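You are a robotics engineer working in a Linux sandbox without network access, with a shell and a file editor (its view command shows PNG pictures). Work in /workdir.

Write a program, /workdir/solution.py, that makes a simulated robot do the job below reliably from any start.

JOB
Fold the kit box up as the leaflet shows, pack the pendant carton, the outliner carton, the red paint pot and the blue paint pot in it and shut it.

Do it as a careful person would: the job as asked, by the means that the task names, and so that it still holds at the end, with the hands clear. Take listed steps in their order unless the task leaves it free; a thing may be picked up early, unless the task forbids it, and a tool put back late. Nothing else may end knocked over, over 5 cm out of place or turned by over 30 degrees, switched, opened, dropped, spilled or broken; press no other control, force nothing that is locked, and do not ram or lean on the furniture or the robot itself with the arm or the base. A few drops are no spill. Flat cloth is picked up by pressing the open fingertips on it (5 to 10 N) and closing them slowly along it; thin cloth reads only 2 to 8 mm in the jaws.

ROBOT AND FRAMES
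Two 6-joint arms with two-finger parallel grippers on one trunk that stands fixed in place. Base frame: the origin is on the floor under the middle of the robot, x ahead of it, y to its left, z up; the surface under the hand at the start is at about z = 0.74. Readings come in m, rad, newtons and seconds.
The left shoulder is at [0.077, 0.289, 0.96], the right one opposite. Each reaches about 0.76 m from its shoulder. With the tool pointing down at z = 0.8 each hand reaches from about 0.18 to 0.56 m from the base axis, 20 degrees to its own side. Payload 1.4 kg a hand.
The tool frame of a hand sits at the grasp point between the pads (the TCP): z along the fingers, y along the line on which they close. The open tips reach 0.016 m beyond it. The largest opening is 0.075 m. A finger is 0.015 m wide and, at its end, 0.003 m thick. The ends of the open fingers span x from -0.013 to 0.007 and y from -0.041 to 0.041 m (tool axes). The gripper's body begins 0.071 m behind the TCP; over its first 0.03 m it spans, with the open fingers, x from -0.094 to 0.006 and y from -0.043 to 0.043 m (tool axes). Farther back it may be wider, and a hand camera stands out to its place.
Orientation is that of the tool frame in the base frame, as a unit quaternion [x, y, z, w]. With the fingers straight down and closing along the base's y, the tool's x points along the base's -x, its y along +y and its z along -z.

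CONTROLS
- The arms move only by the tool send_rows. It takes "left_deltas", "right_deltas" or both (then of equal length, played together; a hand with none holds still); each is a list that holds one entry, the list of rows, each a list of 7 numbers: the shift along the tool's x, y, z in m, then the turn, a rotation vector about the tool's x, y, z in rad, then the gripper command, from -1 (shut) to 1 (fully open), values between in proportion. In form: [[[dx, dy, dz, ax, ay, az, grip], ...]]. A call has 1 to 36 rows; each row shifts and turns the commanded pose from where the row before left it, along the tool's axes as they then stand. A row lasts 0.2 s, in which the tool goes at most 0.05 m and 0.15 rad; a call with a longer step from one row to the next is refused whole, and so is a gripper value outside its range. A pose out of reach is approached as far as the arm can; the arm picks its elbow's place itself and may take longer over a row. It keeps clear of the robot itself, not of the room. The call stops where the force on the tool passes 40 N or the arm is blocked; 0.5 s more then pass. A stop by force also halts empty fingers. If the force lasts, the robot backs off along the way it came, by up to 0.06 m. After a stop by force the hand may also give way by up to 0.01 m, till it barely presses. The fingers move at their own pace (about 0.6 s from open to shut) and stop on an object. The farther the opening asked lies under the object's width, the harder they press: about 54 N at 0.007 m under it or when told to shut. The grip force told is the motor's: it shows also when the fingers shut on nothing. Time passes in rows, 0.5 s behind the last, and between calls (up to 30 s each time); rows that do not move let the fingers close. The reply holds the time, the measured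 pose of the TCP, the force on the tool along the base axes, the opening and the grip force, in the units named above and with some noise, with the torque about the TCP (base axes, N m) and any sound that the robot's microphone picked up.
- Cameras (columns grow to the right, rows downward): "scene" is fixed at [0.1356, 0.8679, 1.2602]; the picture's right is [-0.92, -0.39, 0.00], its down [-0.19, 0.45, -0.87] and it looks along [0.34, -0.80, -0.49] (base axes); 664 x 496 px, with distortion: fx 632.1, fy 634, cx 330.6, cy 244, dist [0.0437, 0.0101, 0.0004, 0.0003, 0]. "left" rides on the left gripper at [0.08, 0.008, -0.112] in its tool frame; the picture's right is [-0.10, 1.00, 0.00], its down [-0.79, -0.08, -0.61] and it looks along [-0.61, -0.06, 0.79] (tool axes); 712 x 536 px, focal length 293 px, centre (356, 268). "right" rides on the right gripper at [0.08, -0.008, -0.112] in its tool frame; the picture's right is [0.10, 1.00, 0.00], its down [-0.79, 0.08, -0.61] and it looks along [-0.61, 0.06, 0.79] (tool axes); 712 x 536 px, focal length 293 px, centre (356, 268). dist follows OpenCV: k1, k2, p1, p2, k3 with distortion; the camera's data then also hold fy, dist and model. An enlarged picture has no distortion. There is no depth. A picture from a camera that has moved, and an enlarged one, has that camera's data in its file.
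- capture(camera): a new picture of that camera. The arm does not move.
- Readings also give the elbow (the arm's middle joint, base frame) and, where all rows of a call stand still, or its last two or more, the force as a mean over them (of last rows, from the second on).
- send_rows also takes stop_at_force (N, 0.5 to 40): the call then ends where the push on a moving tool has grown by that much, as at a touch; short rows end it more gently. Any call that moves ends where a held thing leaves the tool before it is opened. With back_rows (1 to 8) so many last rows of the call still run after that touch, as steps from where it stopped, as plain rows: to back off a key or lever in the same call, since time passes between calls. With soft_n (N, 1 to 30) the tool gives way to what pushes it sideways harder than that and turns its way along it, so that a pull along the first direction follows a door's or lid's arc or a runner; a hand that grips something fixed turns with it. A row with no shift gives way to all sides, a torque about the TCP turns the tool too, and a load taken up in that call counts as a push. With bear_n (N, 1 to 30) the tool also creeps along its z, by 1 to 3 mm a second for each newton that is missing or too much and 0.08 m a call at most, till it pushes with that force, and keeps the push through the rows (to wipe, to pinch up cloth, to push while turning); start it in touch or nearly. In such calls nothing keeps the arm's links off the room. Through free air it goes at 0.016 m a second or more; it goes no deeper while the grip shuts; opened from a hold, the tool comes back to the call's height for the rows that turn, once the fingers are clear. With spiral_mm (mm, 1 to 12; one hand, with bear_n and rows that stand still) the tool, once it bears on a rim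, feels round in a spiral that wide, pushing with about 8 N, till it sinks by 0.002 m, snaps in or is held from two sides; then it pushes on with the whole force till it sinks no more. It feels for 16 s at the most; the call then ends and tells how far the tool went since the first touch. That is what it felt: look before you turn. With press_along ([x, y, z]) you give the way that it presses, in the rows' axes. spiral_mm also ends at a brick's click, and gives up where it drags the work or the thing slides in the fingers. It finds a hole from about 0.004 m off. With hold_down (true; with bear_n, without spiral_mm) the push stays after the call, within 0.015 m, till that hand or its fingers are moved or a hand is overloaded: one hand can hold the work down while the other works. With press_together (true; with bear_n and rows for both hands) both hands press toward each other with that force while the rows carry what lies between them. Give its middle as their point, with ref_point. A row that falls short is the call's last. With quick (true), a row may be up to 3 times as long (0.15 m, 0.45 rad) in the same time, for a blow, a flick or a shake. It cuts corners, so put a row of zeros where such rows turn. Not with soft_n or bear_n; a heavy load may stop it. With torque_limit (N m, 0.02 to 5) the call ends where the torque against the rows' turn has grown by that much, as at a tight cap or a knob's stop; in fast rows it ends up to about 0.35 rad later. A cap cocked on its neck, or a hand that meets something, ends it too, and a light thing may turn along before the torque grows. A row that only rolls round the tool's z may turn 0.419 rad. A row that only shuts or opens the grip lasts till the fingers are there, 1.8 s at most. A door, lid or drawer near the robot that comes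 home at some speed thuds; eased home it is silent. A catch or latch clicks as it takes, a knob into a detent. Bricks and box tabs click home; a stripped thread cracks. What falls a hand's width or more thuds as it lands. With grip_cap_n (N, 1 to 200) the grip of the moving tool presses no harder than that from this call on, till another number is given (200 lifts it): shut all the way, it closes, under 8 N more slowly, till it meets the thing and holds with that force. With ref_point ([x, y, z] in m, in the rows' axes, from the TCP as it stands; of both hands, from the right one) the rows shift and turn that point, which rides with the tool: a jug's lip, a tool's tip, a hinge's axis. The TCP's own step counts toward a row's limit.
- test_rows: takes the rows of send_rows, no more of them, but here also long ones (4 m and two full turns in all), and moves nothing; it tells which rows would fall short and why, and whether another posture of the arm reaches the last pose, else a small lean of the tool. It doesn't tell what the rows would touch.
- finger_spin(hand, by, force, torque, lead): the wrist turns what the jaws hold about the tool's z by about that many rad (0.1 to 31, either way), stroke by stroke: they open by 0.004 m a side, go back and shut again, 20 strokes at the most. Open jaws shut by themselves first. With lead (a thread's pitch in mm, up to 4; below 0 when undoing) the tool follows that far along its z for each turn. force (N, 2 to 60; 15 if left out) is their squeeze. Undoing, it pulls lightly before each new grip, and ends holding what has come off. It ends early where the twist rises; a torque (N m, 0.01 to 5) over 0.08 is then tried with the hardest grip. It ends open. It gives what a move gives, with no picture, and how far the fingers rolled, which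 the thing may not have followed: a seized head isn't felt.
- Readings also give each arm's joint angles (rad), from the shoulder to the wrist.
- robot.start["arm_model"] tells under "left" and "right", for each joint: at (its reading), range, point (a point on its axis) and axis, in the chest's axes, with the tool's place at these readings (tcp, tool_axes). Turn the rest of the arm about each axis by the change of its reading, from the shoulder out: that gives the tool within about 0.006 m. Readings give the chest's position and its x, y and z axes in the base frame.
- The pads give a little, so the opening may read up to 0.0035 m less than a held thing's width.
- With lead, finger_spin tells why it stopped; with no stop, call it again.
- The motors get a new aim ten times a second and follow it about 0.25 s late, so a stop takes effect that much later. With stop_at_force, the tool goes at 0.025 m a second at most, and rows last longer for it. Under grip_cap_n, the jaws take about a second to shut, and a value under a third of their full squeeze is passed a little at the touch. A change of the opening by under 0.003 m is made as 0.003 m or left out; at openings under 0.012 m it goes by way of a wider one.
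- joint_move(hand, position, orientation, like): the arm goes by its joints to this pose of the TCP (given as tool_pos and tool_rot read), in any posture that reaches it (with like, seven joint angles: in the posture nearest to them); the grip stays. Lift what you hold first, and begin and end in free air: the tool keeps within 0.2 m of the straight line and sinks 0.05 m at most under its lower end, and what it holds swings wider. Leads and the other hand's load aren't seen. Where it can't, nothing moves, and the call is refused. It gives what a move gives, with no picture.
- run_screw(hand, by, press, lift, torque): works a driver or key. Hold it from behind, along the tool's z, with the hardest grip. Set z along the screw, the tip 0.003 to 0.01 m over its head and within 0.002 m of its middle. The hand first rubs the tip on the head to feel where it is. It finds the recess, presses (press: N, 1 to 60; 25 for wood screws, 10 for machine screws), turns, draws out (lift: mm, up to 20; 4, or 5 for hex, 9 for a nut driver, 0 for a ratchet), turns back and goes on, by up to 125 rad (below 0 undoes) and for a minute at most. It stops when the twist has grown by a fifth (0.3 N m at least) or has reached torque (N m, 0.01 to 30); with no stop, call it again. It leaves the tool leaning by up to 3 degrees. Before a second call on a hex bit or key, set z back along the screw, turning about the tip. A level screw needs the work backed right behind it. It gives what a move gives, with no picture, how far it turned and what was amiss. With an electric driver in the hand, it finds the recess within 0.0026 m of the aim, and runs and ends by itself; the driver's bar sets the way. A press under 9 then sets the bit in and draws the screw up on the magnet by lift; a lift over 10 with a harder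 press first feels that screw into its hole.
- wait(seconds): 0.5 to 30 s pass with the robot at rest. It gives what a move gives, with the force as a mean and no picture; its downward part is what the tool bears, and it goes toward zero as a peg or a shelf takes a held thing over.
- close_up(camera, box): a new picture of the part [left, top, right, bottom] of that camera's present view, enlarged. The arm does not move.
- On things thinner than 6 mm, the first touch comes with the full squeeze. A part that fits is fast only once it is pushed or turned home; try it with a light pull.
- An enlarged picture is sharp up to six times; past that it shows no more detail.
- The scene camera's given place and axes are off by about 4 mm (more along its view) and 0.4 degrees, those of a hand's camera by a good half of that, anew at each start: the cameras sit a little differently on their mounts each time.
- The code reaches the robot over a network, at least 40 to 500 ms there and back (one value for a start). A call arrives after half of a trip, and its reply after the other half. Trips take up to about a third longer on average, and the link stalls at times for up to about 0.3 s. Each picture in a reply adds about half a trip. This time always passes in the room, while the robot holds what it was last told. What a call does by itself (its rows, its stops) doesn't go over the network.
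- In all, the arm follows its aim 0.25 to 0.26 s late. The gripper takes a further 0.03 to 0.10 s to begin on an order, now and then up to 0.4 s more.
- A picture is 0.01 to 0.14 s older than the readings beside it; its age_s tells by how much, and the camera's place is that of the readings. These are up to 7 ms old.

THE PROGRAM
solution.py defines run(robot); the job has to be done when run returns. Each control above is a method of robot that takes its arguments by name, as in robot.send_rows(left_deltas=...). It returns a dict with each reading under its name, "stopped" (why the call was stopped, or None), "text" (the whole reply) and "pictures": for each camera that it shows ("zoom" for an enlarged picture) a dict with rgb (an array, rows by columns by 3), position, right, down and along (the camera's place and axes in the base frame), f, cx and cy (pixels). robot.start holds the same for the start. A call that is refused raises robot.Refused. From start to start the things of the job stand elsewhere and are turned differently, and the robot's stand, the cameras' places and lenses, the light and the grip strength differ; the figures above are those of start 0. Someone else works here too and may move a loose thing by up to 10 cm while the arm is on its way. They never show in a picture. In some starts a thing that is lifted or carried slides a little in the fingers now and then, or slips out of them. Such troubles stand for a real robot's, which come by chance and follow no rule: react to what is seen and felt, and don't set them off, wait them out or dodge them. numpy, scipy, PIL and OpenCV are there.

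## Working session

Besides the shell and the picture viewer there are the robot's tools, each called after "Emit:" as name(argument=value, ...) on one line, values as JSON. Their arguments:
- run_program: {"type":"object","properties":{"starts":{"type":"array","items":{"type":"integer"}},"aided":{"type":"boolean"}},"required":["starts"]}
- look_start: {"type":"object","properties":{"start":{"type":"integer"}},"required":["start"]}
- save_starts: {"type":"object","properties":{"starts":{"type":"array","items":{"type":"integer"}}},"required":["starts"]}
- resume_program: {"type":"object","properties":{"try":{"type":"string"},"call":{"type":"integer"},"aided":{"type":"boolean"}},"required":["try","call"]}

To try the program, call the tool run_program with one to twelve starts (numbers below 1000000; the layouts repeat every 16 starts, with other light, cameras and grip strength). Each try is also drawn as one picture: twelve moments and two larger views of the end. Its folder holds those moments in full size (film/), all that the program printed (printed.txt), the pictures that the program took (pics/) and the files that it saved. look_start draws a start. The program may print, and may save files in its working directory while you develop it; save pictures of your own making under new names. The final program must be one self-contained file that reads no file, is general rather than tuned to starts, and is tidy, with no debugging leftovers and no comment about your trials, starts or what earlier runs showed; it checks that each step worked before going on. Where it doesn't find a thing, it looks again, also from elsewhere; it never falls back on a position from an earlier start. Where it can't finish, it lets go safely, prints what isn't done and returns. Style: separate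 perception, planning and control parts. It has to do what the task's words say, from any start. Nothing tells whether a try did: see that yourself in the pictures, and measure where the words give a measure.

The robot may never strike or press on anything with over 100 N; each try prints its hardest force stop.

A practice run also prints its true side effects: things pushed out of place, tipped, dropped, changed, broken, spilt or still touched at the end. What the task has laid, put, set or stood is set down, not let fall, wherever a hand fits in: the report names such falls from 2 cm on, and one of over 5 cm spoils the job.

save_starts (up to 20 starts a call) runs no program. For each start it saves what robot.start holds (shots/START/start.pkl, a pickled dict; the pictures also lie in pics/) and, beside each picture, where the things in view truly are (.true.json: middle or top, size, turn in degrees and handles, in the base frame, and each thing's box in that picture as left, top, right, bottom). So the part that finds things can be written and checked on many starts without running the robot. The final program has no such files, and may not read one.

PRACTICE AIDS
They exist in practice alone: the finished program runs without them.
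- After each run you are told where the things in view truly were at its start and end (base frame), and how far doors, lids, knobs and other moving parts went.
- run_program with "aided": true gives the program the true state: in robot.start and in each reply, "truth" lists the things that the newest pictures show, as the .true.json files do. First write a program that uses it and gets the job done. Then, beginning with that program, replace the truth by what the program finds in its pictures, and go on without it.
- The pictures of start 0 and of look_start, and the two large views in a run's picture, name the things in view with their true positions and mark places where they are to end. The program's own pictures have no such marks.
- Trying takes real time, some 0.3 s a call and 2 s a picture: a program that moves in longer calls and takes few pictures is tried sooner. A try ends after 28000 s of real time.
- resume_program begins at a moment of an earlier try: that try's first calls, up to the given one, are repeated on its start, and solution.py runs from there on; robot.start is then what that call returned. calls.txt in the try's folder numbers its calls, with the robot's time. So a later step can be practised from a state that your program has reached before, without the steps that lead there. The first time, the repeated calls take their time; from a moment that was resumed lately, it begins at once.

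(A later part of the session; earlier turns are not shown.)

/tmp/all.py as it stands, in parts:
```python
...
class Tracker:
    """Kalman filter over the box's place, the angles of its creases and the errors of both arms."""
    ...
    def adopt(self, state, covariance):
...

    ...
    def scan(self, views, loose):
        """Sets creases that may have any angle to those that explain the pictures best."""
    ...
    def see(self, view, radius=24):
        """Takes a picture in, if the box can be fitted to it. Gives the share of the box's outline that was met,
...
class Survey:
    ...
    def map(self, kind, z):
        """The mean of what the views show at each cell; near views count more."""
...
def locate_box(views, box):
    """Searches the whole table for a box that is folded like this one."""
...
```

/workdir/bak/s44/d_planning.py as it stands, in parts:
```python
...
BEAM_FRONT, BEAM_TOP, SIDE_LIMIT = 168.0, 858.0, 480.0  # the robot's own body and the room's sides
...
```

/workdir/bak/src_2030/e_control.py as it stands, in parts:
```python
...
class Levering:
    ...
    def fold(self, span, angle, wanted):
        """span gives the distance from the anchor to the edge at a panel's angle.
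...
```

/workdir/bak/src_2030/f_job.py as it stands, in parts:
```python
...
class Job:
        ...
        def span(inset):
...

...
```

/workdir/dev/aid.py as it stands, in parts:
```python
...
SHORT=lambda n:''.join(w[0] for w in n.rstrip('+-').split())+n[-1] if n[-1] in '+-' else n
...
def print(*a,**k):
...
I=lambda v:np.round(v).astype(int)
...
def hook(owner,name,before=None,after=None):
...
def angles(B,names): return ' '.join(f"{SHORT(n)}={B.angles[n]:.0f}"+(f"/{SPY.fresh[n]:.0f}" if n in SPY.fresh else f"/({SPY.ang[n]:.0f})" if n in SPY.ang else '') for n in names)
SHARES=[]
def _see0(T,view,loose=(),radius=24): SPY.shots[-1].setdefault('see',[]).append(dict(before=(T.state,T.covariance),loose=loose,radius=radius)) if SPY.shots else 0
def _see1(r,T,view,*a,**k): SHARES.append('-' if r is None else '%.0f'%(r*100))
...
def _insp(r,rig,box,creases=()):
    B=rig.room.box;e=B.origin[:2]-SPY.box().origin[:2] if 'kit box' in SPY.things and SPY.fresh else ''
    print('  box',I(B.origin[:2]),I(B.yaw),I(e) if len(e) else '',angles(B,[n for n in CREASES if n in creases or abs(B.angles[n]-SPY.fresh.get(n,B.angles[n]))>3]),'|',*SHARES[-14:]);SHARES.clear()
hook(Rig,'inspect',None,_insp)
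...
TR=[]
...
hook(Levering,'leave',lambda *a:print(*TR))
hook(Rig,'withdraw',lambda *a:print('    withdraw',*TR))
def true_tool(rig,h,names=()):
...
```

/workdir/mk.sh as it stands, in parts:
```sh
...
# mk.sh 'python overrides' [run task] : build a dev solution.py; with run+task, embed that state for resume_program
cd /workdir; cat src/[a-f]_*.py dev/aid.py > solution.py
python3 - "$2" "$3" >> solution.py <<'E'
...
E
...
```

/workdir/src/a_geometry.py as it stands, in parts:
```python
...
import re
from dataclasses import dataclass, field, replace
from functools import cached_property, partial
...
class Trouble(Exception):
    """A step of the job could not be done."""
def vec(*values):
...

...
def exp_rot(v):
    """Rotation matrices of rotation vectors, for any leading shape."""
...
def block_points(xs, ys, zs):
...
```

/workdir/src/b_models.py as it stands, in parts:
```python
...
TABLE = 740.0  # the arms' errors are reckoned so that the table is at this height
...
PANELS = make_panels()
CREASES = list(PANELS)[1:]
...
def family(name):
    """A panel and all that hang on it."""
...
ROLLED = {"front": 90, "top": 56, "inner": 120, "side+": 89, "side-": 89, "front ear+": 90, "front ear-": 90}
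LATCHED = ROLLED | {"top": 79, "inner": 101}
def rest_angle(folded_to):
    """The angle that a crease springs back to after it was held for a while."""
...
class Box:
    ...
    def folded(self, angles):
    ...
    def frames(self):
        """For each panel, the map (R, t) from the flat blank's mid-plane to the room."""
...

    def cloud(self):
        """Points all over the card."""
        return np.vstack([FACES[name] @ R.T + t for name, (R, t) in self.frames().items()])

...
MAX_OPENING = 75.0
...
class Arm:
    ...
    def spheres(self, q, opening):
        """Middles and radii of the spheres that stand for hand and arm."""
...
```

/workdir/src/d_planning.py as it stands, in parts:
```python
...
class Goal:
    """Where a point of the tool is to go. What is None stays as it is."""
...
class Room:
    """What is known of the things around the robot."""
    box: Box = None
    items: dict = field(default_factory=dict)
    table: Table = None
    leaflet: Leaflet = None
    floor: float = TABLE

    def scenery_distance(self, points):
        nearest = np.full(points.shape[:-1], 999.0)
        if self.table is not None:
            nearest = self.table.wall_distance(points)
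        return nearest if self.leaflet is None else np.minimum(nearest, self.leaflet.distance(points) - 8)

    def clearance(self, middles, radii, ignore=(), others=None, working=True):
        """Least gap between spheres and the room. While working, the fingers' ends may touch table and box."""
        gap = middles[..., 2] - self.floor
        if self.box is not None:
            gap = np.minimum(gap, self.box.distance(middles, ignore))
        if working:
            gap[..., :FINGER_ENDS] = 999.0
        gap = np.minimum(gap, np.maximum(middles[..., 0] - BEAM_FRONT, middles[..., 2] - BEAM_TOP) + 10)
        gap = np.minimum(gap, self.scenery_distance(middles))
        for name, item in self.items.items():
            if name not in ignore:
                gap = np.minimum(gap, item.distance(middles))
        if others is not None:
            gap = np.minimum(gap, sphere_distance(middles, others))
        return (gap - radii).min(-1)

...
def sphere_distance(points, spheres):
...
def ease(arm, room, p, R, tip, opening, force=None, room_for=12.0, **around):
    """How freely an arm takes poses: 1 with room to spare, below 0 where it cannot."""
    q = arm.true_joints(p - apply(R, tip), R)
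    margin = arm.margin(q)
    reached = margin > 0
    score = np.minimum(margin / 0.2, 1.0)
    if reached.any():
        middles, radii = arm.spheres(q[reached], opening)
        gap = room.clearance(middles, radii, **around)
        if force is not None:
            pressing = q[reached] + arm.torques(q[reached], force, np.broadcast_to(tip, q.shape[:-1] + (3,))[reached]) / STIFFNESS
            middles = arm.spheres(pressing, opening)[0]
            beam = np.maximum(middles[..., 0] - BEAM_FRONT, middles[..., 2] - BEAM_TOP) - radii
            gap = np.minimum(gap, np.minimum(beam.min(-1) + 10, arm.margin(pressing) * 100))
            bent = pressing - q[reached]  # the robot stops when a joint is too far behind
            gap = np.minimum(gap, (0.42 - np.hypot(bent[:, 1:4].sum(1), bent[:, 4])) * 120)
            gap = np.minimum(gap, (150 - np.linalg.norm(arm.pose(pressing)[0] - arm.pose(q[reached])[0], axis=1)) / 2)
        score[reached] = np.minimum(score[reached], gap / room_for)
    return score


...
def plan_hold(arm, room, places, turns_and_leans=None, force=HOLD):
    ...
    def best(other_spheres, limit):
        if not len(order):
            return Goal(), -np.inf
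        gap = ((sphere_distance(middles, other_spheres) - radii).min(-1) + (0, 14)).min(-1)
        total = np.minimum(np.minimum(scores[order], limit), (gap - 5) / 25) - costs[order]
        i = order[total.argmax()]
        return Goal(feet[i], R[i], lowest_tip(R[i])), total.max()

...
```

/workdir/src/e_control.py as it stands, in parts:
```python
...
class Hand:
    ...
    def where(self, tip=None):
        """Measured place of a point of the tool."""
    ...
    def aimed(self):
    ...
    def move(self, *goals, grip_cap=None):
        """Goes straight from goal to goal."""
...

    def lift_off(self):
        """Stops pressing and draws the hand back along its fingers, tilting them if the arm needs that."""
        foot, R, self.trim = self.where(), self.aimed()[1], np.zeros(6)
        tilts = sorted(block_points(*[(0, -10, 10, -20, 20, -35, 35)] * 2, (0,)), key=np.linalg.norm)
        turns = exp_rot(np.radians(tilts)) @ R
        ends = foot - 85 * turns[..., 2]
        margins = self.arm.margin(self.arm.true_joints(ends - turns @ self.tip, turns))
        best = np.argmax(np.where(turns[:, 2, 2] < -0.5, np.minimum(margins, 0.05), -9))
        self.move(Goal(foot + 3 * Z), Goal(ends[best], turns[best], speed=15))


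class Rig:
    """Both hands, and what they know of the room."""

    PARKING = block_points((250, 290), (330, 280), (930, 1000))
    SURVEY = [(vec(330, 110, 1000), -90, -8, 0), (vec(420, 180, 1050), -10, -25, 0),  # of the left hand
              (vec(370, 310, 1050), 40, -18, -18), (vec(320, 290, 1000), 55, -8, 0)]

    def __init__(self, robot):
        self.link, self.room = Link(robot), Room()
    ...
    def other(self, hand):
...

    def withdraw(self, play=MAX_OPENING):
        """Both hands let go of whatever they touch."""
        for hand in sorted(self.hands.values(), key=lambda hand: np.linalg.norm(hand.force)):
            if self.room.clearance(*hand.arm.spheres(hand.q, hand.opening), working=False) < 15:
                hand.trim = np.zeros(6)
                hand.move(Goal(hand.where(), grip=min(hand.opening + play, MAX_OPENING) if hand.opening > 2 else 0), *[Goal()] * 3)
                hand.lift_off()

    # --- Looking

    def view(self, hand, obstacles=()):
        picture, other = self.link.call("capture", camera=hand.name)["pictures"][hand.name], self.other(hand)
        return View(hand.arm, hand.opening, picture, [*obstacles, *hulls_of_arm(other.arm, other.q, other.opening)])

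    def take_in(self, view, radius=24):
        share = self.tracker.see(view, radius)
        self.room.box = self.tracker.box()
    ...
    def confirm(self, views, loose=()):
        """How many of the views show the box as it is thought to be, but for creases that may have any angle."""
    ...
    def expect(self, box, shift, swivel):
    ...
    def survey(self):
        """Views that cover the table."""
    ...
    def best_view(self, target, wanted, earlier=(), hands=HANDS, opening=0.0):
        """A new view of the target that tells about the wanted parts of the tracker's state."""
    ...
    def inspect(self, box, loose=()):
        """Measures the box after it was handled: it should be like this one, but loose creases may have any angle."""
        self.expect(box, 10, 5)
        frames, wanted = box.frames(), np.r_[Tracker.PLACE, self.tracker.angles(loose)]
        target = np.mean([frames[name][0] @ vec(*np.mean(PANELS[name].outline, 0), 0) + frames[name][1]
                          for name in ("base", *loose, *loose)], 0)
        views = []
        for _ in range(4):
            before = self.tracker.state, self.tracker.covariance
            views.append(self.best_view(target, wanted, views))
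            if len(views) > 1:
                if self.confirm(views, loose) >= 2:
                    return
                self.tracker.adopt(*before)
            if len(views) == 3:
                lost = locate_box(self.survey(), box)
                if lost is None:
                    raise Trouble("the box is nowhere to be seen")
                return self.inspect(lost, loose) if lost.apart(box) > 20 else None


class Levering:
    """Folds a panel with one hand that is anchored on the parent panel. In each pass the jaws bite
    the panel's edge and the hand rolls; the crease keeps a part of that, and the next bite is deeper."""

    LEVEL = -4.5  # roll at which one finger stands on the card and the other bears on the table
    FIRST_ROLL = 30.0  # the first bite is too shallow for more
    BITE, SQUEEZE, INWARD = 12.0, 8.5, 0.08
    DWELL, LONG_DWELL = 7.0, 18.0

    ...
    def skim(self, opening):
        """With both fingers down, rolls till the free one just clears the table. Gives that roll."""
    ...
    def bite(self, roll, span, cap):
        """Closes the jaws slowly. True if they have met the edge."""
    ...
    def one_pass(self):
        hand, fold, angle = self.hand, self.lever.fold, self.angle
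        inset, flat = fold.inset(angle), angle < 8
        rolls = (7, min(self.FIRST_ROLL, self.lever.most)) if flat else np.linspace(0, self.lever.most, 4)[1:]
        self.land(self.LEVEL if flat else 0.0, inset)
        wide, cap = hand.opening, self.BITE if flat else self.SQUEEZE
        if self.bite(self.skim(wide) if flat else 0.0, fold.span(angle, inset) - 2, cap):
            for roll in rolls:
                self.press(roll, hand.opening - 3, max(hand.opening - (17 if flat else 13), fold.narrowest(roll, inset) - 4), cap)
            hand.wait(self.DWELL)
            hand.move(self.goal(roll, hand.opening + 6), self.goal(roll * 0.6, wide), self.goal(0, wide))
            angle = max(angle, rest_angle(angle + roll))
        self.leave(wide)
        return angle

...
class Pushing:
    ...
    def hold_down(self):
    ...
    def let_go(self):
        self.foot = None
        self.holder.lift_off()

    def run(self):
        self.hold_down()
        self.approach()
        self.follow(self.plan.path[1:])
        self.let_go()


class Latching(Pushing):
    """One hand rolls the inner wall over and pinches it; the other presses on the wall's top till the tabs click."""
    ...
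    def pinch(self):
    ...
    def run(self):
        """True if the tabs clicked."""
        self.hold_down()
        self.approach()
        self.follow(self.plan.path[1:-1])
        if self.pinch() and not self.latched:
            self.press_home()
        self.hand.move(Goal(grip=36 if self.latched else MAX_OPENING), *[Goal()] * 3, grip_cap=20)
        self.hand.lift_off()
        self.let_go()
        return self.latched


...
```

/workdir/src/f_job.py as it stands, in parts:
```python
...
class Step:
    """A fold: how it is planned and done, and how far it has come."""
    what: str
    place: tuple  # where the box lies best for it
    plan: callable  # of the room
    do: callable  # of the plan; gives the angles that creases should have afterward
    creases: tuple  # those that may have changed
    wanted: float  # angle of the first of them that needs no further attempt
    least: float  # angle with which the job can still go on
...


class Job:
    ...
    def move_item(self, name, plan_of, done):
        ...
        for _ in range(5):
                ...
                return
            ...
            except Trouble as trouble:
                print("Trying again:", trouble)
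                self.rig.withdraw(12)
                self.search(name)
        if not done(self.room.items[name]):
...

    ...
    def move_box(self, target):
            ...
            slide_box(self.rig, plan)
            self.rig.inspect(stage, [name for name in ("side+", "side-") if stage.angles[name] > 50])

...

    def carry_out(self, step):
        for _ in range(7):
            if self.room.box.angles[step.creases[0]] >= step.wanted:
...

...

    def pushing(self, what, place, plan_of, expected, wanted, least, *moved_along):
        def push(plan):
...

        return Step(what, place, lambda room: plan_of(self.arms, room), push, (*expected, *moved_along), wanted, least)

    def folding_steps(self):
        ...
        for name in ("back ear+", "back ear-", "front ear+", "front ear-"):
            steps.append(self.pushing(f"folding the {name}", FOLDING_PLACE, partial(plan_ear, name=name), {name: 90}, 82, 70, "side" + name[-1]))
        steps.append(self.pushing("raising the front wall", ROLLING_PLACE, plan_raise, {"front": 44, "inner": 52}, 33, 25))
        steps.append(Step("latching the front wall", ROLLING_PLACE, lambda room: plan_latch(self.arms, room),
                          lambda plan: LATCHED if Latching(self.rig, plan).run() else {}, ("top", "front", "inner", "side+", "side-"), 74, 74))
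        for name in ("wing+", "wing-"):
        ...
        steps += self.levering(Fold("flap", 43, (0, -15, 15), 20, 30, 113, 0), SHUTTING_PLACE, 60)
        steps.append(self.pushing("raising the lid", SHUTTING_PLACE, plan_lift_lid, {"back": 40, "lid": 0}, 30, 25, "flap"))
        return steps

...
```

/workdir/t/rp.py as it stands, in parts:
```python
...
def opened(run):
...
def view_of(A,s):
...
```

```bash
cd /workdir; python3 - <<'E'
p='src/e_control.py';s=open(p).read()
a=s.index('        self.expect(box, 10, 5)\n        frames');b=s.index('class Levering:')
s=s[:a]+'''        wanted = np.r_[Tracker.PLACE, self.tracker.angles(loose)]
        for attempt in range(2):
            if attempt:
                box = locate_box(self.survey(), box) or box
            self.expect(box, 10, 5)
            target = np.mean([box.middle(name) for name in ("base", *loose, *loose)], 0)
            views = [self.best_view(target, wanted)]
            for _ in range(2):
                views.append(self.best_view(target, wanted, views))
                before = self.tracker.state, self.tracker.covariance
                if self.confirm(views, loose) >= 2:
                    return
                self.tracker.adopt(*before)
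        raise Trouble("the box is not to be seen as it should be")


'''+s[b:]
a=s.index('    def lift_off(self):');b=s.index('class Rig:')
s=s[:a].rstrip()+'\n\n\n'+s[b:]
a=s.index('    def withdraw(self');b=s.index('    # --- Looking')
s=s[:a]+'''    def lift_off(self, hand):
        """Stops pressing and draws a hand back along its fingers, tilting them if the arm needs that."""
        foot, hand.trim = hand.where(), np.zeros(6)
        tilts = sorted(block_points(*[(0, -10, 10, -20, 20, -35, 35)] * 2, (0,)), key=np.linalg.norm)
        turns = exp_rot(np.radians(tilts)) @ hand.aimed()[1]
        ends = foot - 85 * turns[..., 2]
        free = ease(hand.arm, self.room, ends, turns, hand.tip, hand.opening, others=self.other(hand).spheres())
        best = np.argmax(np.where(turns[:, 2, 2] < -0.5, np.minimum(free, 0.4), -99))
        hand.move(Goal(foot + 3 * Z), Goal(ends[best], turns[best], speed=15))

    def withdraw(self, play=MAX_OPENING):
        """Both hands let go of whatever they touch."""
        waiting = [hand for hand in sorted(self.hands.values(), key=lambda hand: np.linalg.norm(hand.force))
                   if self.room.clearance(*hand.arm.spheres(hand.q, hand.opening), working=False) < 15]
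        for hand in waiting * 3:
            if hand in waiting:
                hand.trim = np.zeros(6)
                with suppress(Trouble):
                    hand.move(Goal(hand.where(), grip=min(hand.opening + play, MAX_OPENING) if hand.opening > 2 else 0), *[Goal()] * 3)
                    self.lift_off(hand)
                    waiting.remove(hand)

'''+s[b:]
s=s.replace("self.holder.lift_off()","self.rig.lift_off(self.holder)").replace("self.hand.lift_off()","self.rig.lift_off(self.hand)")
open(p,'w').write(s)
p='src/a_geometry.py';s=open(p).read()
s=s.replace("from dataclasses","from contextlib import suppress\nfrom dataclasses")
open(p,'w').write(s)
p='src/b_models.py';s=open(p).read()
s=s.replace('''    def cloud(self):''','''    def middle(self, name):
        R, t = self.frames()[name]
        return R @ vec(*np.mean(PANELS[name].outline, 0), 0) + t

    def cloud(self):''')
open(p,'w').write(s)
p='src/d_planning.py';s=open(p).read()
s=s.replace('''    floor: float = TABLE
''','''    floor: float = TABLE
    caution: float = 0.0  # more room that the hands leave to the robot itself, after it refused a move
''')
s=s.replace("middles[..., 2] - BEAM_TOP) + 10)\n","middles[..., 2] - BEAM_TOP) + 5 - self.caution)\n")
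s=s.replace("gap = np.minimum(gap, sphere_distance(middles, others))\n","gap = np.minimum(gap, sphere_distance(middles, others) - self.caution)\n")
s=s.replace("np.minimum(beam.min(-1) + 10, arm.margin","np.minimum(beam.min(-1) - 6 - room.caution, arm.margin")
s=s.replace("limit), (gap - 5) / 25)","limit), (gap - 5 - room.caution) / 25)")
open(p,'w').write(s)
p='src/f_job.py';s=open(p).read()
s=s.replace('''    def carry_out(self, step):
''','''    def recover(self, trouble, play=MAX_OPENING):
        print("Trying again:", trouble)
        self.room.caution += 6 * ("would meet" in str(trouble))
        self.rig.withdraw(play)

    def carry_out(self, step):
        self.room.caution = 0.0
''')
s=s.replace('''                print("Trying again:", trouble)
                self.rig.withdraw(12)
''','''                self.recover(trouble, 12)
''').replace('''                print("Trying again:", trouble)
                self.rig.withdraw()
''','''                self.recover(trouble)
''')
s=s.replace("self.rig.inspect(stage, [name for name in (\"side+\", \"side-\") if stage.angles[name] > 50])","self.rig.inspect(stage)")
s=s.replace("expected, wanted, least, *moved_along):","expected, wanted, least):").replace("push, (*expected, *moved_along), wanted","push, tuple(expected), wanted")
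s=s.replace(', 82, 70, "side" + name[-1]))',', 82, 70))').replace(', 30, 25, "flap"))',', 30, 25))')
s=s.replace('''LATCHED if Latching(self.rig, plan).run() else {}, ("top", "front", "inner", "side+", "side-"), 74, 74))''','''Latching(self.rig, plan).run(), ("front",), 84, 84))''')
s=s.replace("creases: tuple  # those that may have changed","creases: tuple  # those that may end at any angle")
open(p,'w').write(s)
p='src/e_control.py';s=open(p).read()
s=s.replace('''        """True if the tabs clicked."""
        self.hold_down()''','''        """Gives the angles that the creases should have afterward."""
        self.hold_down()''')
s=s.replace('''        if self.pinch() and not self.latched:
''','''        pinched = self.pinch()
        if pinched and not self.latched:
''').replace('''        self.let_go()
        return self.latched
''','''        self.let_go()
        return LATCHED if self.latched else {name: rest_angle(ROLLED[name]) for name in family("front")} if pinched else {}
''')
open(p,'w').write(s)
p='dev/aid.py';s=open(p).read()
s=s.replace("def _see0(T,view,loose=(),radius=24): SPY.shots[-1].setdefault('see',[]).append(dict(before=(T.state,T.covariance),loose=loose,radius=radius)) if SPY.shots else 0",
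"def _see0(T,view,radius=24): SPY.shots[-1].setdefault('see',[]).append(dict(before=(T.state,T.covariance),radius=radius)) if SPY.shots else 0\ndef _scan(T,views,loose): SPY.shots[-1].setdefault('scan',[]).append(dict(before=(T.state,T.covariance),n=len(views),loose=loose)) if SPY.shots else 0\nhook(Tracker,'scan',_scan)")
s=s.replace("hook(Rig,'withdraw',lambda *a:print('    withdraw',*TR))","hook(Rig,'withdraw',lambda *a:print('    withdraw',*TR) if TR else 0);hook(Levering,'leave',None,lambda *a:TR.clear())")
s=s.replace("abs(B.angles[n]-SPY.fresh.get(n,B.angles[n]))>3","abs(B.angles[n]-SPY.fresh.get(n,B.angles[n]))>5")
open(p,'w').write(s)
E
grep -n "lift_off\|take_in" src/*.py dev/aid.py | cut -c1-150
cat > t/r1.py <<'E'
import sys;sys.path.insert(0,'/workdir/t')
from rp import *
def one(run):
  D,A,T=opened(run);S=D['shots'];out=[]
  for i,s in enumerate(S):
    if s.get('see') and s['see'][0].get('loose') and i+1<len(S) and S[i+1].get('see') and S[i+1]['see'][0]['radius']==16:
        e=s['see'][0];T.adopt(*e['before']);B=T.box().folded({n:a for n,a in s['ang'].items() if n not in e['loose'][:1] and abs(a-T.box().angles[n])>15});T.expect(B,10,5);V=[view_of(A,x) for x in S[i:i+2]];L=e['loose'][:1]
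        T.scan(V,L);sh=[T.see(v,45) for v in V];B=T.box();tr=S[i+1]['ang']
        out.append('%s %s '%(s['step'][-14:],I(np.nan_to_num(np.array(sh,float))*100))+' '.join('%s=%.0f/%.0f'%(SHORT(n),B.angles[n],tr[n]) for n in CREASES if n in tr and(n in L or abs(B.angles[n]-tr[n])>4)))
  return run+': '+' | '.join(out)
from multiprocessing import Pool
with Pool(2) as P: print(*P.map(one,['052_start9','052_start13','052_start0']),sep='\n')
E
python3 t/r1.py
```

```text
src/e_control.py:233:    def lift_off(self, hand):
src/e_control.py:252:                    self.lift_off(hand)
src/e_control.py:261:    def take_in(self, view, radius=24):
src/e_control.py:270:        return sum((self.take_in(view, 45) or 0) >= Tracker.ENOUGH for view in views)
src/e_control.py:315:            self.take_in(views[-1], 45)
src/e_control.py:321:        share = self.take_in(self.view(hand, obstacles))
src/e_control.py:504:        self.rig.lift_off(self.holder)
src/e_control.py:546:        rig.take_in(rig.view(presser))
src/e_control.py:563:        self.rig.lift_off(self.hand)
052_start9: ting the side+ [93 93] s+=69/68 | ding the side+ [93 88] s+=82/81 | ting the side- [94 92] s+=82/81 | ting the side- [98 98] s-=64/64 | ding the side- [86 98] s-=84/84 | ting the inner [98 98] inner=42/42 |  the back ear+ [95 97] be+=97/92 |  the back ear- [95 96] be+=99/92 be-=94/93 | the front ear+ [96 98] be+=98/92 fe+=82/83 be-=97/93 | the front ear- [97 92] be+=99/92 fe-=50/51 | the front ear- [98 98] be+=97/92 be-=99/93 fe-=96/96
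052_start13: ting the side- [97 99] s-=25/25 | ting the side- [97 98] s-=61/60 | ding the side- [99 96] s-=61/60 | ding the side- [99 94] s-=83/83 | ting the side+ [95 93] s-=83/82 | ting the side+ [93 88] s+=61/60 | ding the side+ [88 88] s+=81/80 | ting the inner [96 90] s+=81/80 | ting the inner [95 98] inner=52/51 s+=84/80 |  the back ear+ [97 91] s+=81/80 |  the back ear+ [95 90] be+=98/90 |  the back ear- [94 98] be-=98/95 | the front ear+ [93 96] fe+=86/88 | the front ear- [93 86] s+=82/81 | the front ear- [82 97] fe-=1/0 | the front ear- [98 98] be-=100/95 fe-=92/93 | the front wall [95 91] front=37/38
052_start0: ting the side- [99 96] s-=28/28 | ting the side- [92 98] s-=59/56 | ding the side- [88 92] s-=82/80 | ting the side+ [88 87] s-=82/80 | ting the side+ [94 94] s+=35/34 | ting the side+ [95 94] s+=35/34 | ting the side+ [97 87] s+=77/77 | ting the inner [99 96] s+=78/77 | ting the inner [98 99] inner=33/32 | ting the inner [97 98] inner=32/32 | ting the inner [98 98] inner=32/32 | ting the inner [98 98] inner=32/32 | ting the inner [98 98] inner=33/32 | ting the inner [98 99] inner=33/32 | ting the inner [98 99] inner=33/32 |  the back ear+ [96 91] be+=90/88 |  the back ear- [94 97] be-=96/93 | the front ear+ [96 97] fe+=85/85 | the front ear- [97 97] fe-=90/90 | the front wall [99 98] front=37/38 | the front wall [96 95] s+=78/77
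```

```bash
cd /workdir; cut -c1-150 runs/052_start0/log.txt | sed -n '1,/back ear+/p' | head -70
```

```text
table [ 240 -425] 0 pen[ 560 -228] out[ 446 -135] red[590  -9] blu[ 329 -153]
== lifting the side- (call 33, t 81, real 46)
  lever left [-56   0] -1 0 30 1.00
    -0/-0 i14: 75/0/24 75/0/20 75/0/25 63/13/27 55/4/21
    9/12 i15: 75/0/17 55/9/26 55/5/26 54/6/27
STOP 71 stopped in row 4 (left hand): the force on the tool passed its limit at 40 N (the readings
Trying again: the left arm did not get through: stopped in row 4 (left hand): the force on the tool passed its limit at 40 N (the readings are from af
    withdraw     23/25 i18: 75/0/18 60/6/24 54/9/24
  box [396 135] -17 [0 1] s-=28/28 | 99 - - 98 94 91 97 98 95 99[1] 99 98 99 96
  lever left [-53   0] 1 0 30 1.00
    28/28 i20: 75/0/17 61/4/26 48/0/26 36/0/26
  box [392 140] -18 [-3  6] s-=59/56 | 99[1] 99 96 98
== folding the side- (call 101, t 271, real 161)
  lever left [-50   0] 1 0 30 1.00
    62/56 i27: 62/0/24 48/0/25 42/0/25 35/0/26 28/0/27 22/3/26 17/4/27
  box [393 141] -18 [-2  7] s-=82/80 | 97[2] 88 91
== lifting the side+ (call 125, t 339, real 200)
  carry outl right 0.97 [ 446 -135] (10 -0,-0) -> [ 390 -300  740] (10 -0,-0)
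    seen (array([-1,  4]), np.int64(-4)) w43.6 true [0 6 0] 0
    seen (array([ 3, -4]), np.int64(0)) w27.3 true [ 2 -1  1] 0
    seen (array([-2,  1]), np.int64(0)) w36.3 true [-2  1  0] 0
  carry blue right 0.97 [ 329 -153] (0 -0,-0) -> [ 290 -260  740] (0 -0,-0)
    seen (array([2, 4]), np.int64(0)) w55.3 true [ 1 -1  0] 0
    seen None w37.7 true [-1 -3  0] 0
    seen (array([-4,  1]), np.int64(0)) w46.7 true [-4 -3  0] 0
  slide left 1.00 [-81   0  32] by [ -23 -108]
  box [373  41] -12 [-3  6] s-=82/80 | 95[2] 88 89
  lever right [ 56 -50] 1 0 30 1.00
    0/0 i14: 74/0/27 75/0/21 68/10/21 49/0/18
    17/14 i16: 75/0/20 58/8/20 52/7/20 48/21/20
    25/17 i19: 75/0/20 61/7/20 58/7/20 52/6/21
    32/25 i22: 74/0/21 61/8/21 54/6/20 48/6/19
  box [357  45] -15 [0 1] s+=35/34 | 98[1] 99 99 95 98 94 94
  lever right [ 51 -25] 1 0 36 1.20
    36/34 i24: 75/0/22
  box [357  45] -14 [0 1] s+=35/34 | 99[1] 98 94 94
  lever right [ 51 -25] 1 0 36 1.20
    36/34 i24: 74/0/21 44/0/22 31/0/20 18/1/22
  box [357  45] -14 [0 1] s+=77/77 | 97[1] 96 97 87
== folding the side+ (call 287, t 736, real 423)
== lifting the inner (call 287, t 736, real 423)
  slide left 1.00 [-82   0  32] by [ 13 -25]
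  box [374  35] 0 [2 1] s+=78/77 s-=80/79 | 92[4] 99 96
  lever right [ -12 -130] 1 12 42 1.10
    0/-0 i4: 63/0/21 63/0/25 63/0/25 63/0/24 51/10/24 49/8/26
    11/14 i18: 75/0/17 62/8/25 55/6/24 50/9/27
    33/32 i18: 69/1/19
  box [373  32] 0 [1 1] inner=33/32 | 95[1] 96 95 91 97 99
  lever right [ -12 -123] 1 10 36 1.13
    34/32 i18: 69/0/21
  box [373  31] 0 [1 1] inner=33/32 | 95[1] 88 96 98
  lever right [ -12 -123] 1 10 36 1.13
    33/32 i18: 69/0/18
  box [373  30] 0 [1 1] inner=32/32 | 96[1] 98 98 98
  lever right [ -12 -123] 1 10 36 1.13
    33/32 i18: 69/0/17
  box [373  29] -1 [0 1] inner=32/32 | 96[1] 97 97 98
  lever right [ -12 -123] 1 10 36 1.13
    33/32 i18: 71/0/17
  box [373  27] -1 [0 1] inner=33/32 | 95[1] 98 97 98
  lever right [ -12 -123] 1 10 36 1.13
    33/32 i18: 69/0/21
  box [373  26] -1 [0 1] inner=33/32 | 97[1] 99 98 98
  lever right [ -12 -123] 1 10 36 1.13
    33/32 i18: 69/1/19
  box [374  25] -1 [1 0] inner=33/32 | 98[1] 97 98 98
== folding the back ear+ (call 444, t 1092, real 602)
```

```bash
cd /workdir; python3 - <<'E'
p='src/e_control.py';s=open(p).read()
s=s.replace("        if self.bite(self.skim(wide) if flat else 0.0, fold.span(angle, inset) - 2, cap):","        if self.bite(self.skim(wide) if flat else 0.0, fold.span(angle, inset) - 2, cap) or not flat:")
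open(p,'w').write(s)
p='src/f_job.py';s=open(p).read()
s=s.replace("{name: 90}, 82, 70))","{name: 90}, 86 if name[0] == \"b\" else 80, 70))")
open(p,'w').write(s)
E
./mk.sh 'VERB={"latching","raising the lid","shutting"}'
```

```text
(no output)
```

Emit:
run_program(starts=[9,2,1,4,12], aided=true)

```text
start 9: the program ran to its end; ended at 2959 s after 1428 calls; force stops 4, the hardest at 40 N; side effects: none; picture: runs/054_start9/film.png
truly, at the start (base frame, m): kit box middle [0.352, 0.036, 0.741], turned 2.0 degrees; pendant carton middle [0.513, -0.124, 0.75], turned -108.0 degrees; kit box inside top [0.352, 0.038, 0.743], turned 2.0 degrees; outliner carton middle [0.46, -0.248, 0.75], turned 120.0 degrees; red paint pot middle [0.482, -0.34, 0.752], turned 46.0 degrees; blue paint pot middle [0.301, -0.224, 0.752], turned -71.0 degrees; kit box left side middle [0.249, 0.033, 0.741], turned to -0.0 degrees (shut 90.0, open 0.0); kit box left front ear middle [0.252, -0.075, 0.741], turned to -0.0 degrees (shut 90.0, open 0.0); kit box front wall middle [0.355, -0.072, 0.741], turned to -0.0 degrees (shut 90.0, open 0.0); kit box left back ear middle [0.246, 0.14, 0.741], turned to 0.0 degrees (shut 90.0, open 0.0); kit box back wall middle [0.348, 0.144, 0.741], turned to -0.0 degrees (shut 90.0, open 0.0); kit box wall top middle [0.356, -0.102, 0.741], turned to -0.0 degrees (shut 90.0, open 0.0); kit box inner wall middle [0.357, -0.132, 0.741], turned to -0.0 degrees (shut 90.0, open 0.0); kit box right side middle [0.455, 0.039, 0.741], turned to -0.0 degrees (shut 90.0, open 0.0); kit box right front ear middle [0.458, -0.068, 0.741], turned to -0.0 degrees (shut 90.0, open 0.0); kit box right back ear middle [0.451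, 0.147, 0.741], turned to 0.0 degrees (shut 90.0, open 0.0)
truly, at the end (base frame, m): kit box middle [0.38, 0.014, 0.741], turned 0.0 degrees; pendant carton middle [0.513, -0.124, 0.75], turned -108.0 degrees; kit box inside top [0.38, 0.016, 0.743], turned 0.0 degrees; outliner carton middle [0.46, -0.248, 0.75], turned 120.0 degrees; red paint pot middle [0.482, -0.34, 0.752], turned 46.0 degrees; blue paint pot middle [0.301, -0.224, 0.752], turned -71.0 degrees; kit box lid flap middle [0.381, 0.292, 0.83], turned to 67.5 degrees (shut 90.0, open 0.0); kit box left lid wing middle [0.311, 0.215, 0.804], turned to 97.8 degrees (shut 90.0, open 0.0); kit box lid middle [0.38, 0.218, 0.784], turned to -2.1 degrees (shut 90.0, open 0.0); kit box right lid wing middle [0.451, 0.215, 0.805], turned to 94.4 degrees (shut 90.0, open 0.0); kit box left back ear middle [0.332, 0.091, 0.769], turned to 92.2 degrees (shut 90.0, open 0.0); kit box back wall middle [0.38, 0.121, 0.751], turned to 20.4 degrees (shut 90.0, open 0.0); kit box left front ear middle [0.332, -0.064, 0.769], turned to 89.6 degrees (shut 90.0, open 0.0); kit box wall top middle [0.38, -0.064, 0.795], turned to 76.5 degrees (shut 90.0, open 0.0); kit box front wall middle [0.38, -0.067, 0.768], turned to 89.6 degrees (shut 90.0, open 0.0); kit box inner wall middle [0.38, -0.06, 0.77], turned to 102.5 degrees (shut 90.0, open 0.0)
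truly, parts that move: kit box left side turns from 90 (shut) to 0 (open) degrees: -0 at the start, -0 to 139.6 on the way, 88.6 at the end; kit box left front ear turns from 90 (shut) to 0 (open) degrees: -0 at the start, -10.3 to 158.5 on the way, 89.6 at the end; kit box front wall turns from 90 (shut) to 0 (open) degrees: -0 at the start, -0.2 to 91.3 on the way, 89.6 at the end; kit box left back ear turns from 90 (shut) to 0 (open) degrees: 0 at the start, -10.3 to 156.6 on the way, 92.2 at the end; kit box back wall turns from 90 (shut) to 0 (open) degrees: -0 at the start, -1.6 to 66.3 on the way, 20.4 at the end; kit box wall top turns from 90 (shut) to 0 (open) degrees: -0 at the start, -7.8 to 80.1 on the way, 76.5 at the end; kit box inner wall turns from 90 (shut) to 0 (open) degrees: -0 at the start, -0.1 to 140 on the way, 102.5 at the end; kit box right side turns from 90 (shut) to 0 (open) degrees: -0 at the start, -0 to 136.1 on the way, 88.6 at the end

start 2: the program ran to its end; ended at 1951 s after 767 calls; force stops 0; side effects: none; picture: runs/054_start2/film.png
truly, at the start (base frame, m): kit box middle [0.353, 0.021, 0.741], turned 6.0 degrees; pendant carton middle [0.511, -0.253, 0.75], turned -118.0 degrees; kit box inside top [0.353, 0.023, 0.743], turned 6.0 degrees; outliner carton middle [0.425, -0.324, 0.75], turned 69.0 degrees; red paint pot middle [0.3, -0.248, 0.752], turned 129.0 degrees; blue paint pot middle [0.24, -0.404, 0.752], turned -111.0 degrees; kit box left side middle [0.25, 0.01, 0.741], turned to -0.0 degrees (shut 90.0, open 0.0); kit box left front ear middle [0.263, -0.097, 0.741], turned to -0.0 degrees (shut 90.0, open 0.0); kit box front wall middle [0.365, -0.086, 0.741], turned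 to -0.0 degrees (shut 90.0, open 0.0); kit box left back ear middle [0.239, 0.117, 0.741], turned to 0.0 degrees (shut 90.0, open 0.0); kit box back wall middle [0.341, 0.129, 0.741], turned to -0.0 degrees (shut 90.0, open 0.0); kit box wall top middle [0.368, -0.116, 0.741], turned to -0.0 degrees (shut 90.0, open 0.0); kit box inner wall middle [0.372, -0.145, 0.741], turned to -0.0 degrees (shut 90.0, open 0.0); kit box right side middle [0.455, 0.033, 0.741], turned to -0.0 degrees (shut 90.0, open 0.0); kit box right front ear middle [0.467, -0.074, 0.741], turned to -0.0 degrees (shut 90.0, open 0.0); kit box right back ear middle [0.443, 0.14, 0.741], turned to 0.0 degrees (shut 90.0, open 0.0)
truly, at the end (base frame, m): kit box middle [0.374, 0.017, 0.742], turned 10.0 degrees; pendant carton middle [0.511, -0.253, 0.75], turned -118.0 degrees; kit box inside top [0.374, 0.018, 0.743], turned 10.0 degrees; outliner carton middle [0.425, -0.324, 0.75], turned 69.0 degrees; red paint pot middle [0.3, -0.248, 0.752], turned 129.0 degrees; blue paint pot middle [0.24, -0.404, 0.752], turned -111.0 degrees; kit box lid flap middle [0.323, 0.322, 0.742], turned to 0.4 degrees (shut 90.0, open 0.0); kit box left lid wing middle [0.247, 0.213, 0.742], turned to 1.2 degrees (shut 90.0, open 0.0); kit box lid middle [0.339, 0.225, 0.741], turned to 0.1 degrees (shut 90.0, open 0.0); kit box right lid wing middle [0.43, 0.244, 0.742], turned to 2.5 degrees (shut 90.0, open 0.0); kit box left back ear middle [0.314, 0.087, 0.769], turned to 88.0 degrees (shut 90.0, open 0.0); kit box back wall middle [0.356, 0.123, 0.742], turned to -0.1 degrees (shut 90.0, open 0.0); kit box right back ear middle [0.408, 0.104, 0.769], turned to 85.1 degrees (shut 90.0, open 0.0);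 kit box left front ear middle [0.34, -0.069, 0.769], turned to 89.6 degrees (shut 90.0, open 0.0); kit box wall top middle [0.387, -0.061, 0.795], turned to 77.9 degrees (shut 90.0, open 0.0); kit box front wall middle [0.388, -0.064, 0.768], turned to 89.6 degrees (shut 90.0, open 0.0)
truly, parts that move: kit box left side turns from 90 (shut) to 0 (open) degrees: -0 at the start, -0 to 137.6 on the way, 88.6 at the end; kit box left front ear turns from 90 (shut) to 0 (open) degrees: -0 at the start, -6.1 to 158.1 on the way, 89.6 at the end; kit box front wall turns from 90 (shut) to 0 (open) degrees: -0 at the start, -0.3 to 90.9 on the way, 89.6 at the end; kit box left back ear turns from 90 (shut) to 0 (open) degrees: 0 at the start, -6.1 to 148.7 on the way, 88 at the end; kit box back wall turns from 90 (shut) to 0 (open) degrees: -0 at the start, -1.7 to 2.6 on the way, -0.1 at the end; kit box wall top turns from 90 (shut) to 0 (open) degrees: -0 at the start, -0.1 to 80.1 on the way, 77.9 at the end; kit box inner wall turns from 90 (shut) to 0 (open) degrees: -0 at the start, -0 to 123.8 on the way, 101.2 at the end; kit box right side turns from 90 (shut) to 0 (open) degrees: -0 at the start, -0 to 138.6 on the way, 88.6 at the end

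start 1: the program ran to its end; ended at 1323 s after 485 calls; force stops 1, the hardest at 46 N; side effects: kit box inner is still touched; picture: runs/054_start1/film.png
truly, at the start (base frame, m): kit box middle [0.444, -0.022, 0.741], turned 3.0 degrees; pendant carton middle [0.312, -0.241, 0.75], turned 121.0 degrees; kit box inside top [0.444, -0.02, 0.743], turned 3.0 degrees; outliner carton middle [0.489, -0.314, 0.75], turned 147.0 degrees; red paint pot middle [0.315, -0.37, 0.752], turned -9.0 degrees; blue paint pot middle [0.598, -0.253, 0.752], turned -165.0 degrees; kit box left side middle [0.341, -0.027, 0.741], turned to -0.0 degrees (shut 90.0, open 0.0); kit box left back ear middle [0.336, 0.08, 0.741], turned to 0.0 degrees (shut 90.0, open 0.0); kit box left front ear middle [0.347, -0.135, 0.741], turned to -0.0 degrees (shut 90.0, open 0.0); kit box back wall middle [0.438, 0.086, 0.741], turned to -0.0 degrees (shut 90.0, open 0.0); kit box left lid wing middle [0.341, 0.188, 0.741], turned to 0.0 degrees (shut 90.0, open 0.0); kit box inner wall middle [0.453, -0.189, 0.741], turned to -0.0 degrees (shut 90.0, open 0.0); kit box wall top middle [0.451, -0.16, 0.741], turned to -0.0 degrees (shut 90.0, open 0.0); kit box front wall middle [0.45, -0.13, 0.741], turned to -0.0 degrees (shut 90.0, open 0.0); kit box lid middle [0.433, 0.189, 0.741], turned to 0.0 degrees (shut 90.0, open 0.0); kit box right side middle [0.547, -0.017, 0.741], turned to -0.0 degrees (shut 90.0, open 0.0)
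truly, at the end (base frame, m): kit box middle [0.433, 0.152, 0.766], turned 22.0 degrees; pendant carton middle [0.312, -0.241, 0.75], turned 121.0 degrees; kit box inside top [0.432, 0.154, 0.767], turned 22.0 degrees; outliner carton middle [0.489, -0.314, 0.75], turned 147.0 degrees; red paint pot middle [0.315, -0.37, 0.752], turned -9.0 degrees; blue paint pot middle [0.598, -0.253, 0.752], turned -165.0 degrees; kit box inner wall middle [0.482, 0.029, 0.823], turned to 80.2 degrees (shut 90.0, open 0.0); kit box wall top middle [0.483, 0.027, 0.796], turned to 8.0 degrees (shut 90.0, open 0.0); kit box front wall middle [0.473, 0.054, 0.789], turned to 2.3 degrees (shut 90.0, open 0.0); kit box left front ear middle [0.394, 0.028, 0.811], turned to 2.3 degrees (shut 90.0, open 0.0); kit box right front ear middle [0.507, 0.104, 0.814], turned to 86.6 degrees (shut 90.0, open 0.0); kit box right side middle [0.505, 0.187, 0.794], turned to 80.5 degrees (shut 90.0, open 0.0); kit box left side middle [0.354, 0.125, 0.789], turned to 75.8 degrees (shut 90.0, open 0.0); kit box right back ear middle [0.449, 0.249, 0.782], turned to 87.7 degrees (shut 90.0, open 0.0); kit box left back ear middle [0.351, 0.207, 0.781], turned to 92.4 degrees (shut 90.0, open 0.0); kit box back wall middle [0.393, 0.251, 0.748], turned to 6.8 degrees (shut 90.0, open 0.0)
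truly, parts that move: kit box left side turns from 90 (shut) to 0 (open) degrees: -0 at the start, -0 to 135.2 on the way, 75.8 at the end; kit box left back ear turns from 90 (shut) to 0 (open) degrees: 0 at the start, -1.7 to 155.7 on the way, 92.4 at the end; kit box left front ear turns from 90 (shut) to 0 (open) degrees: -0 at the start, -1.7 to 2.3 on the way, 2.3 at the end; kit box back wall turns from 90 (shut) to 0 (open) degrees: -0 at the start, -1.7 to 13.3 on the way, 6.8 at the end; kit box left lid wing turns from 90 (shut) to 0 (open) degrees: 0 at the start, 0 to 0.1 on the way, 0.1 at the end; kit box inner wall turns from 90 (shut) to 0 (open) degrees: -0 at the start, -0 to 85.6 on the way, 80.2 at the end; kit box wall top turns from 90 (shut) to 0 (open) degrees: -0 at the start, -0 to 11.7 on the way, 8 at the end; kit box front wall turns from 90 (shut) to 0 (open) degrees: -0 at the start, -0.3 to 2.4 on the way, 2.3 at the end

start 4: the program ran to its end; ended at 1581 s after 784 calls; force stops 0; side effects: none; picture: runs/054_start4/film.png
truly, at the start (base frame, m): kit box middle [0.327, 0.16, 0.741], turned -4.0 degrees; pendant carton middle [0.49, 0.003, 0.75], turned 132.0 degrees; kit box inside top [0.327, 0.162, 0.743], turned -4.0 degrees; outliner carton middle [0.422, -0.104, 0.75], turned 100.0 degrees; red paint pot middle [0.301, -0.139, 0.752], turned -104.0 degrees; blue paint pot middle [0.543, -0.153, 0.752], turned 22.0 degrees; kit box left side middle [0.224, 0.167, 0.741], turned to -0.0 degrees (shut 90.0, open 0.0); kit box front wall middle [0.321, 0.052, 0.741], turned to -0.0 degrees (shut 90.0, open 0.0); kit box left front ear middle [0.218, 0.059, 0.741], turned to -0.0 degrees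 (shut 90.0, open 0.0); kit box back wall middle [0.334, 0.268, 0.741], turned to -0.0 degrees (shut 90.0, open 0.0); kit box wall top middle [0.319, 0.022, 0.741], turned to -0.0 degrees (shut 90.0, open 0.0); kit box right side middle [0.43, 0.154, 0.741], turned to -0.0 degrees (shut 90.0, open 0.0); kit box inner wall middle [0.317, -0.007, 0.741], turned to -0.0 degrees (shut 90.0, open 0.0); kit box left back ear middle [0.231, 0.274, 0.741], turned to 0.0 degrees (shut 90.0, open 0.0); kit box right front ear middle [0.423, 0.046, 0.741], turned to -0.0 degrees (shut 90.0, open 0.0); kit box right back ear middle [0.437, 0.261, 0.741], turned to 0.0 degrees (shut 90.0, open 0.0)
truly, at the end (base frame, m): kit box middle [0.372, 0.118, 0.741], turned 14.0 degrees; pendant carton middle [0.391, -0.3, 0.75], turned 130.0 degrees; kit box inside top [0.371, 0.12, 0.743], turned 14.0 degrees; outliner carton middle [0.272, -0.282, 0.75], turned 102.0 degrees; red paint pot middle [0.333, -0.241, 0.752], turned -104.0 degrees; blue paint pot middle [0.543, -0.153, 0.752], turned 22.0 degrees; kit box left lid wing middle [0.229, 0.304, 0.742], turned to 0.2 degrees (shut 90.0, open 0.0); kit box lid middle [0.32, 0.323, 0.741], turned to 0.0 degrees (shut 90.0, open 0.0); kit box lid flap middle [0.296, 0.418, 0.741], turned to 0.0 degrees (shut 90.0, open 0.0); kit box left back ear middle [0.302, 0.179, 0.773], turned to 93.5 degrees (shut 90.0, open 0.0); kit box back wall middle [0.345, 0.223, 0.741], turned to -0.0 degrees (shut 90.0, open 0.0); kit box right lid wing middle [0.409, 0.349, 0.742], turned to 0.2 degrees (shut 90.0, open 0.0); kit box right back ear middle [0.403, 0.208, 0.773], turned to 88.1 degrees (shut 90.0, open 0.0); kit box left side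 middle [0.293, 0.098, 0.768], turned to 79.4 degrees (shut 90.0, open 0.0); kit box right side middle [0.451, 0.138, 0.768], turned to 79.4 degrees (shut 90.0, open 0.0); kit box left front ear middle [0.34, 0.027, 0.773], turned to 85.9 degrees (shut 90.0, open 0.0)
truly, parts that move: kit box left side turns from 90 (shut) to 0 (open) degrees: -0 at the start, -0 to 134.7 on the way, 79.4 at the end; kit box front wall turns from 90 (shut) to 0 (open) degrees: -0 at the start, -0.3 to 91.5 on the way, 52.6 at the end; kit box left front ear turns from 90 (shut) to 0 (open) degrees: -0 at the start, -0.9 to 146.4 on the way, 85.9 at the end; kit box back wall turns from 90 (shut) to 0 (open) degrees: -0 at the start, -1.9 to 3.3 on the way, -0 at the end; kit box wall top turns from 90 (shut) to 0 (open) degrees: -0 at the start, -6.7 to 34.4 on the way, 4.8 at the end; kit box right side turns from 90 (shut) to 0 (open) degrees: -0 at the start, -0 to 133 on the way, 79.4 at the end; kit box inner wall turns from 90 (shut) to 0 (open) degrees: -0 at the start, -0 to 147.2 on the way, 84.6 at the end; kit box left back ear turns from 90 (shut) to 0 (open) degrees: 0 at the start, -0.9 to 157.5 on the way, 93.5 at the end

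start 12: the program ran to its end; ended at 1603 s after 746 calls; force stops 0; side effects: none; picture: runs/054_start12/film.png
truly, at the start (base frame, m): kit box middle [0.388, 0.133, 0.741], turned -33.0 degrees; pendant carton middle [0.377, -0.26, 0.75], turned 34.0 degrees; kit box inside top [0.389, 0.134, 0.743], turned -33.0 degrees; outliner carton middle [0.569, -0.236, 0.75], turned -131.0 degrees; red paint pot middle [0.358, -0.175, 0.752], turned -16.0 degrees; blue paint pot middle [0.285, -0.202, 0.752], turned -153.0 degrees; kit box left front ear middle [0.243, 0.099, 0.741], turned to -0.0 degrees (shut 90.0, open 0.0); kit box front wall middle [0.328, 0.042, 0.741], turned to -0.0 degrees (shut 90.0, open 0.0); kit box wall top middle [0.312, 0.017, 0.741], turned to -0.0 degrees (shut 90.0, open 0.0); kit box inner wall middle [0.296, -0.007, 0.741], turned to 0.0 degrees (shut 90.0, open 0.0); kit box left side middle [0.301, 0.189, 0.741], turned to -0.0 degrees (shut 90.0, open 0.0); kit box right front ear middle [0.415, -0.014, 0.741], turned to -0.0 degrees (shut 90.0, open 0.0); kit box right side middle [0.474, 0.076, 0.741], turned to -0.0 degrees (shut 90.0, open 0.0); kit box left back ear middle [0.36, 0.279, 0.741], turned to 0.0 degrees (shut 90.0, open 0.0); kit box back wall middle [0.447, 0.223, 0.741], turned to -0.0 degrees (shut 90.0, open 0.0); kit box right back ear middle [0.533, 0.167, 0.741], turned to 0.0 degrees (shut 90.0, open 0.0)
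truly, at the end (base frame, m): kit box middle [0.378, 0.121, 0.741], turned 15.0 degrees; pendant carton middle [0.377, -0.26, 0.75], turned 34.0 degrees; kit box inside top [0.377, 0.122, 0.743], turned 15.0 degrees; outliner carton middle [0.569, -0.236, 0.75], turned -131.0 degrees; red paint pot middle [0.311, -0.321, 0.752], turned -15.0 degrees; blue paint pot middle [0.285, -0.202, 0.752], turned -153.0 degrees; kit box left lid wing middle [0.233, 0.304, 0.742], turned to 0.2 degrees (shut 90.0, open 0.0); kit box lid middle [0.323, 0.325, 0.742], turned to 0.0 degrees (shut 90.0, open 0.0); kit box lid flap middle [0.297, 0.42, 0.742], turned to -0.0 degrees (shut 90.0, open 0.0); kit box left back ear middle [0.303, 0.181, 0.775], turned to 91.3 degrees (shut 90.0, open 0.0); kit box back wall middle [0.35, 0.225, 0.741], turned to 0.0 degrees (shut 90.0, open 0.0); kit box right lid wing middle [0.411, 0.352, 0.742], turned to 0.2 degrees (shut 90.0, open 0.0); kit box right back ear middle [0.408, 0.211, 0.773], turned to 88.4 degrees (shut 90.0, open 0.0); kit box left side middle [0.297, 0.099, 0.767], turned to 73.0 degrees (shut 90.0, open 0.0); kit box right side middle [0.456, 0.142, 0.768], turned to 80.1 degrees (shut 90.0, open 0.0); kit box left front ear middle [0.344, 0.032, 0.775], turned to 93.4 degrees (shut 90.0, open 0.0)
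truly, parts that move: kit box left front ear turns from 90 (shut) to 0 (open) degrees: -0 at the start, -0 to 156.1 on the way, 93.4 at the end; kit box front wall turns from 90 (shut) to 0 (open) degrees: -0 at the start, -0.3 to 95 on the way, 54.5 at the end; kit box wall top turns from 90 (shut) to 0 (open) degrees: -0 at the start, -0.1 to 12.8 on the way, 0.9 at the end; kit box inner wall turns from 90 (shut) to 0 (open) degrees: 0 at the start, -0.1 to 98.1 on the way, 57.2 at the end; kit box left side turns from 90 (shut) to 0 (open) degrees: -0 at the start, -0 to 124.2 on the way, 73 at the end; kit box right front ear turns from 90 (shut) to 0 (open) degrees: -0 at the start, -1.5 to 143.2 on the way, 85.3 at the end; kit box right side turns from 90 (shut) to 0 (open) degrees: -0 at the start, -0 to 135 on the way, 80.1 at the end; kit box left back ear turns from 90 (shut) to 0 (open) degrees: 0 at the start, 0 to 153.8 on the way, 91.3 at the end
```

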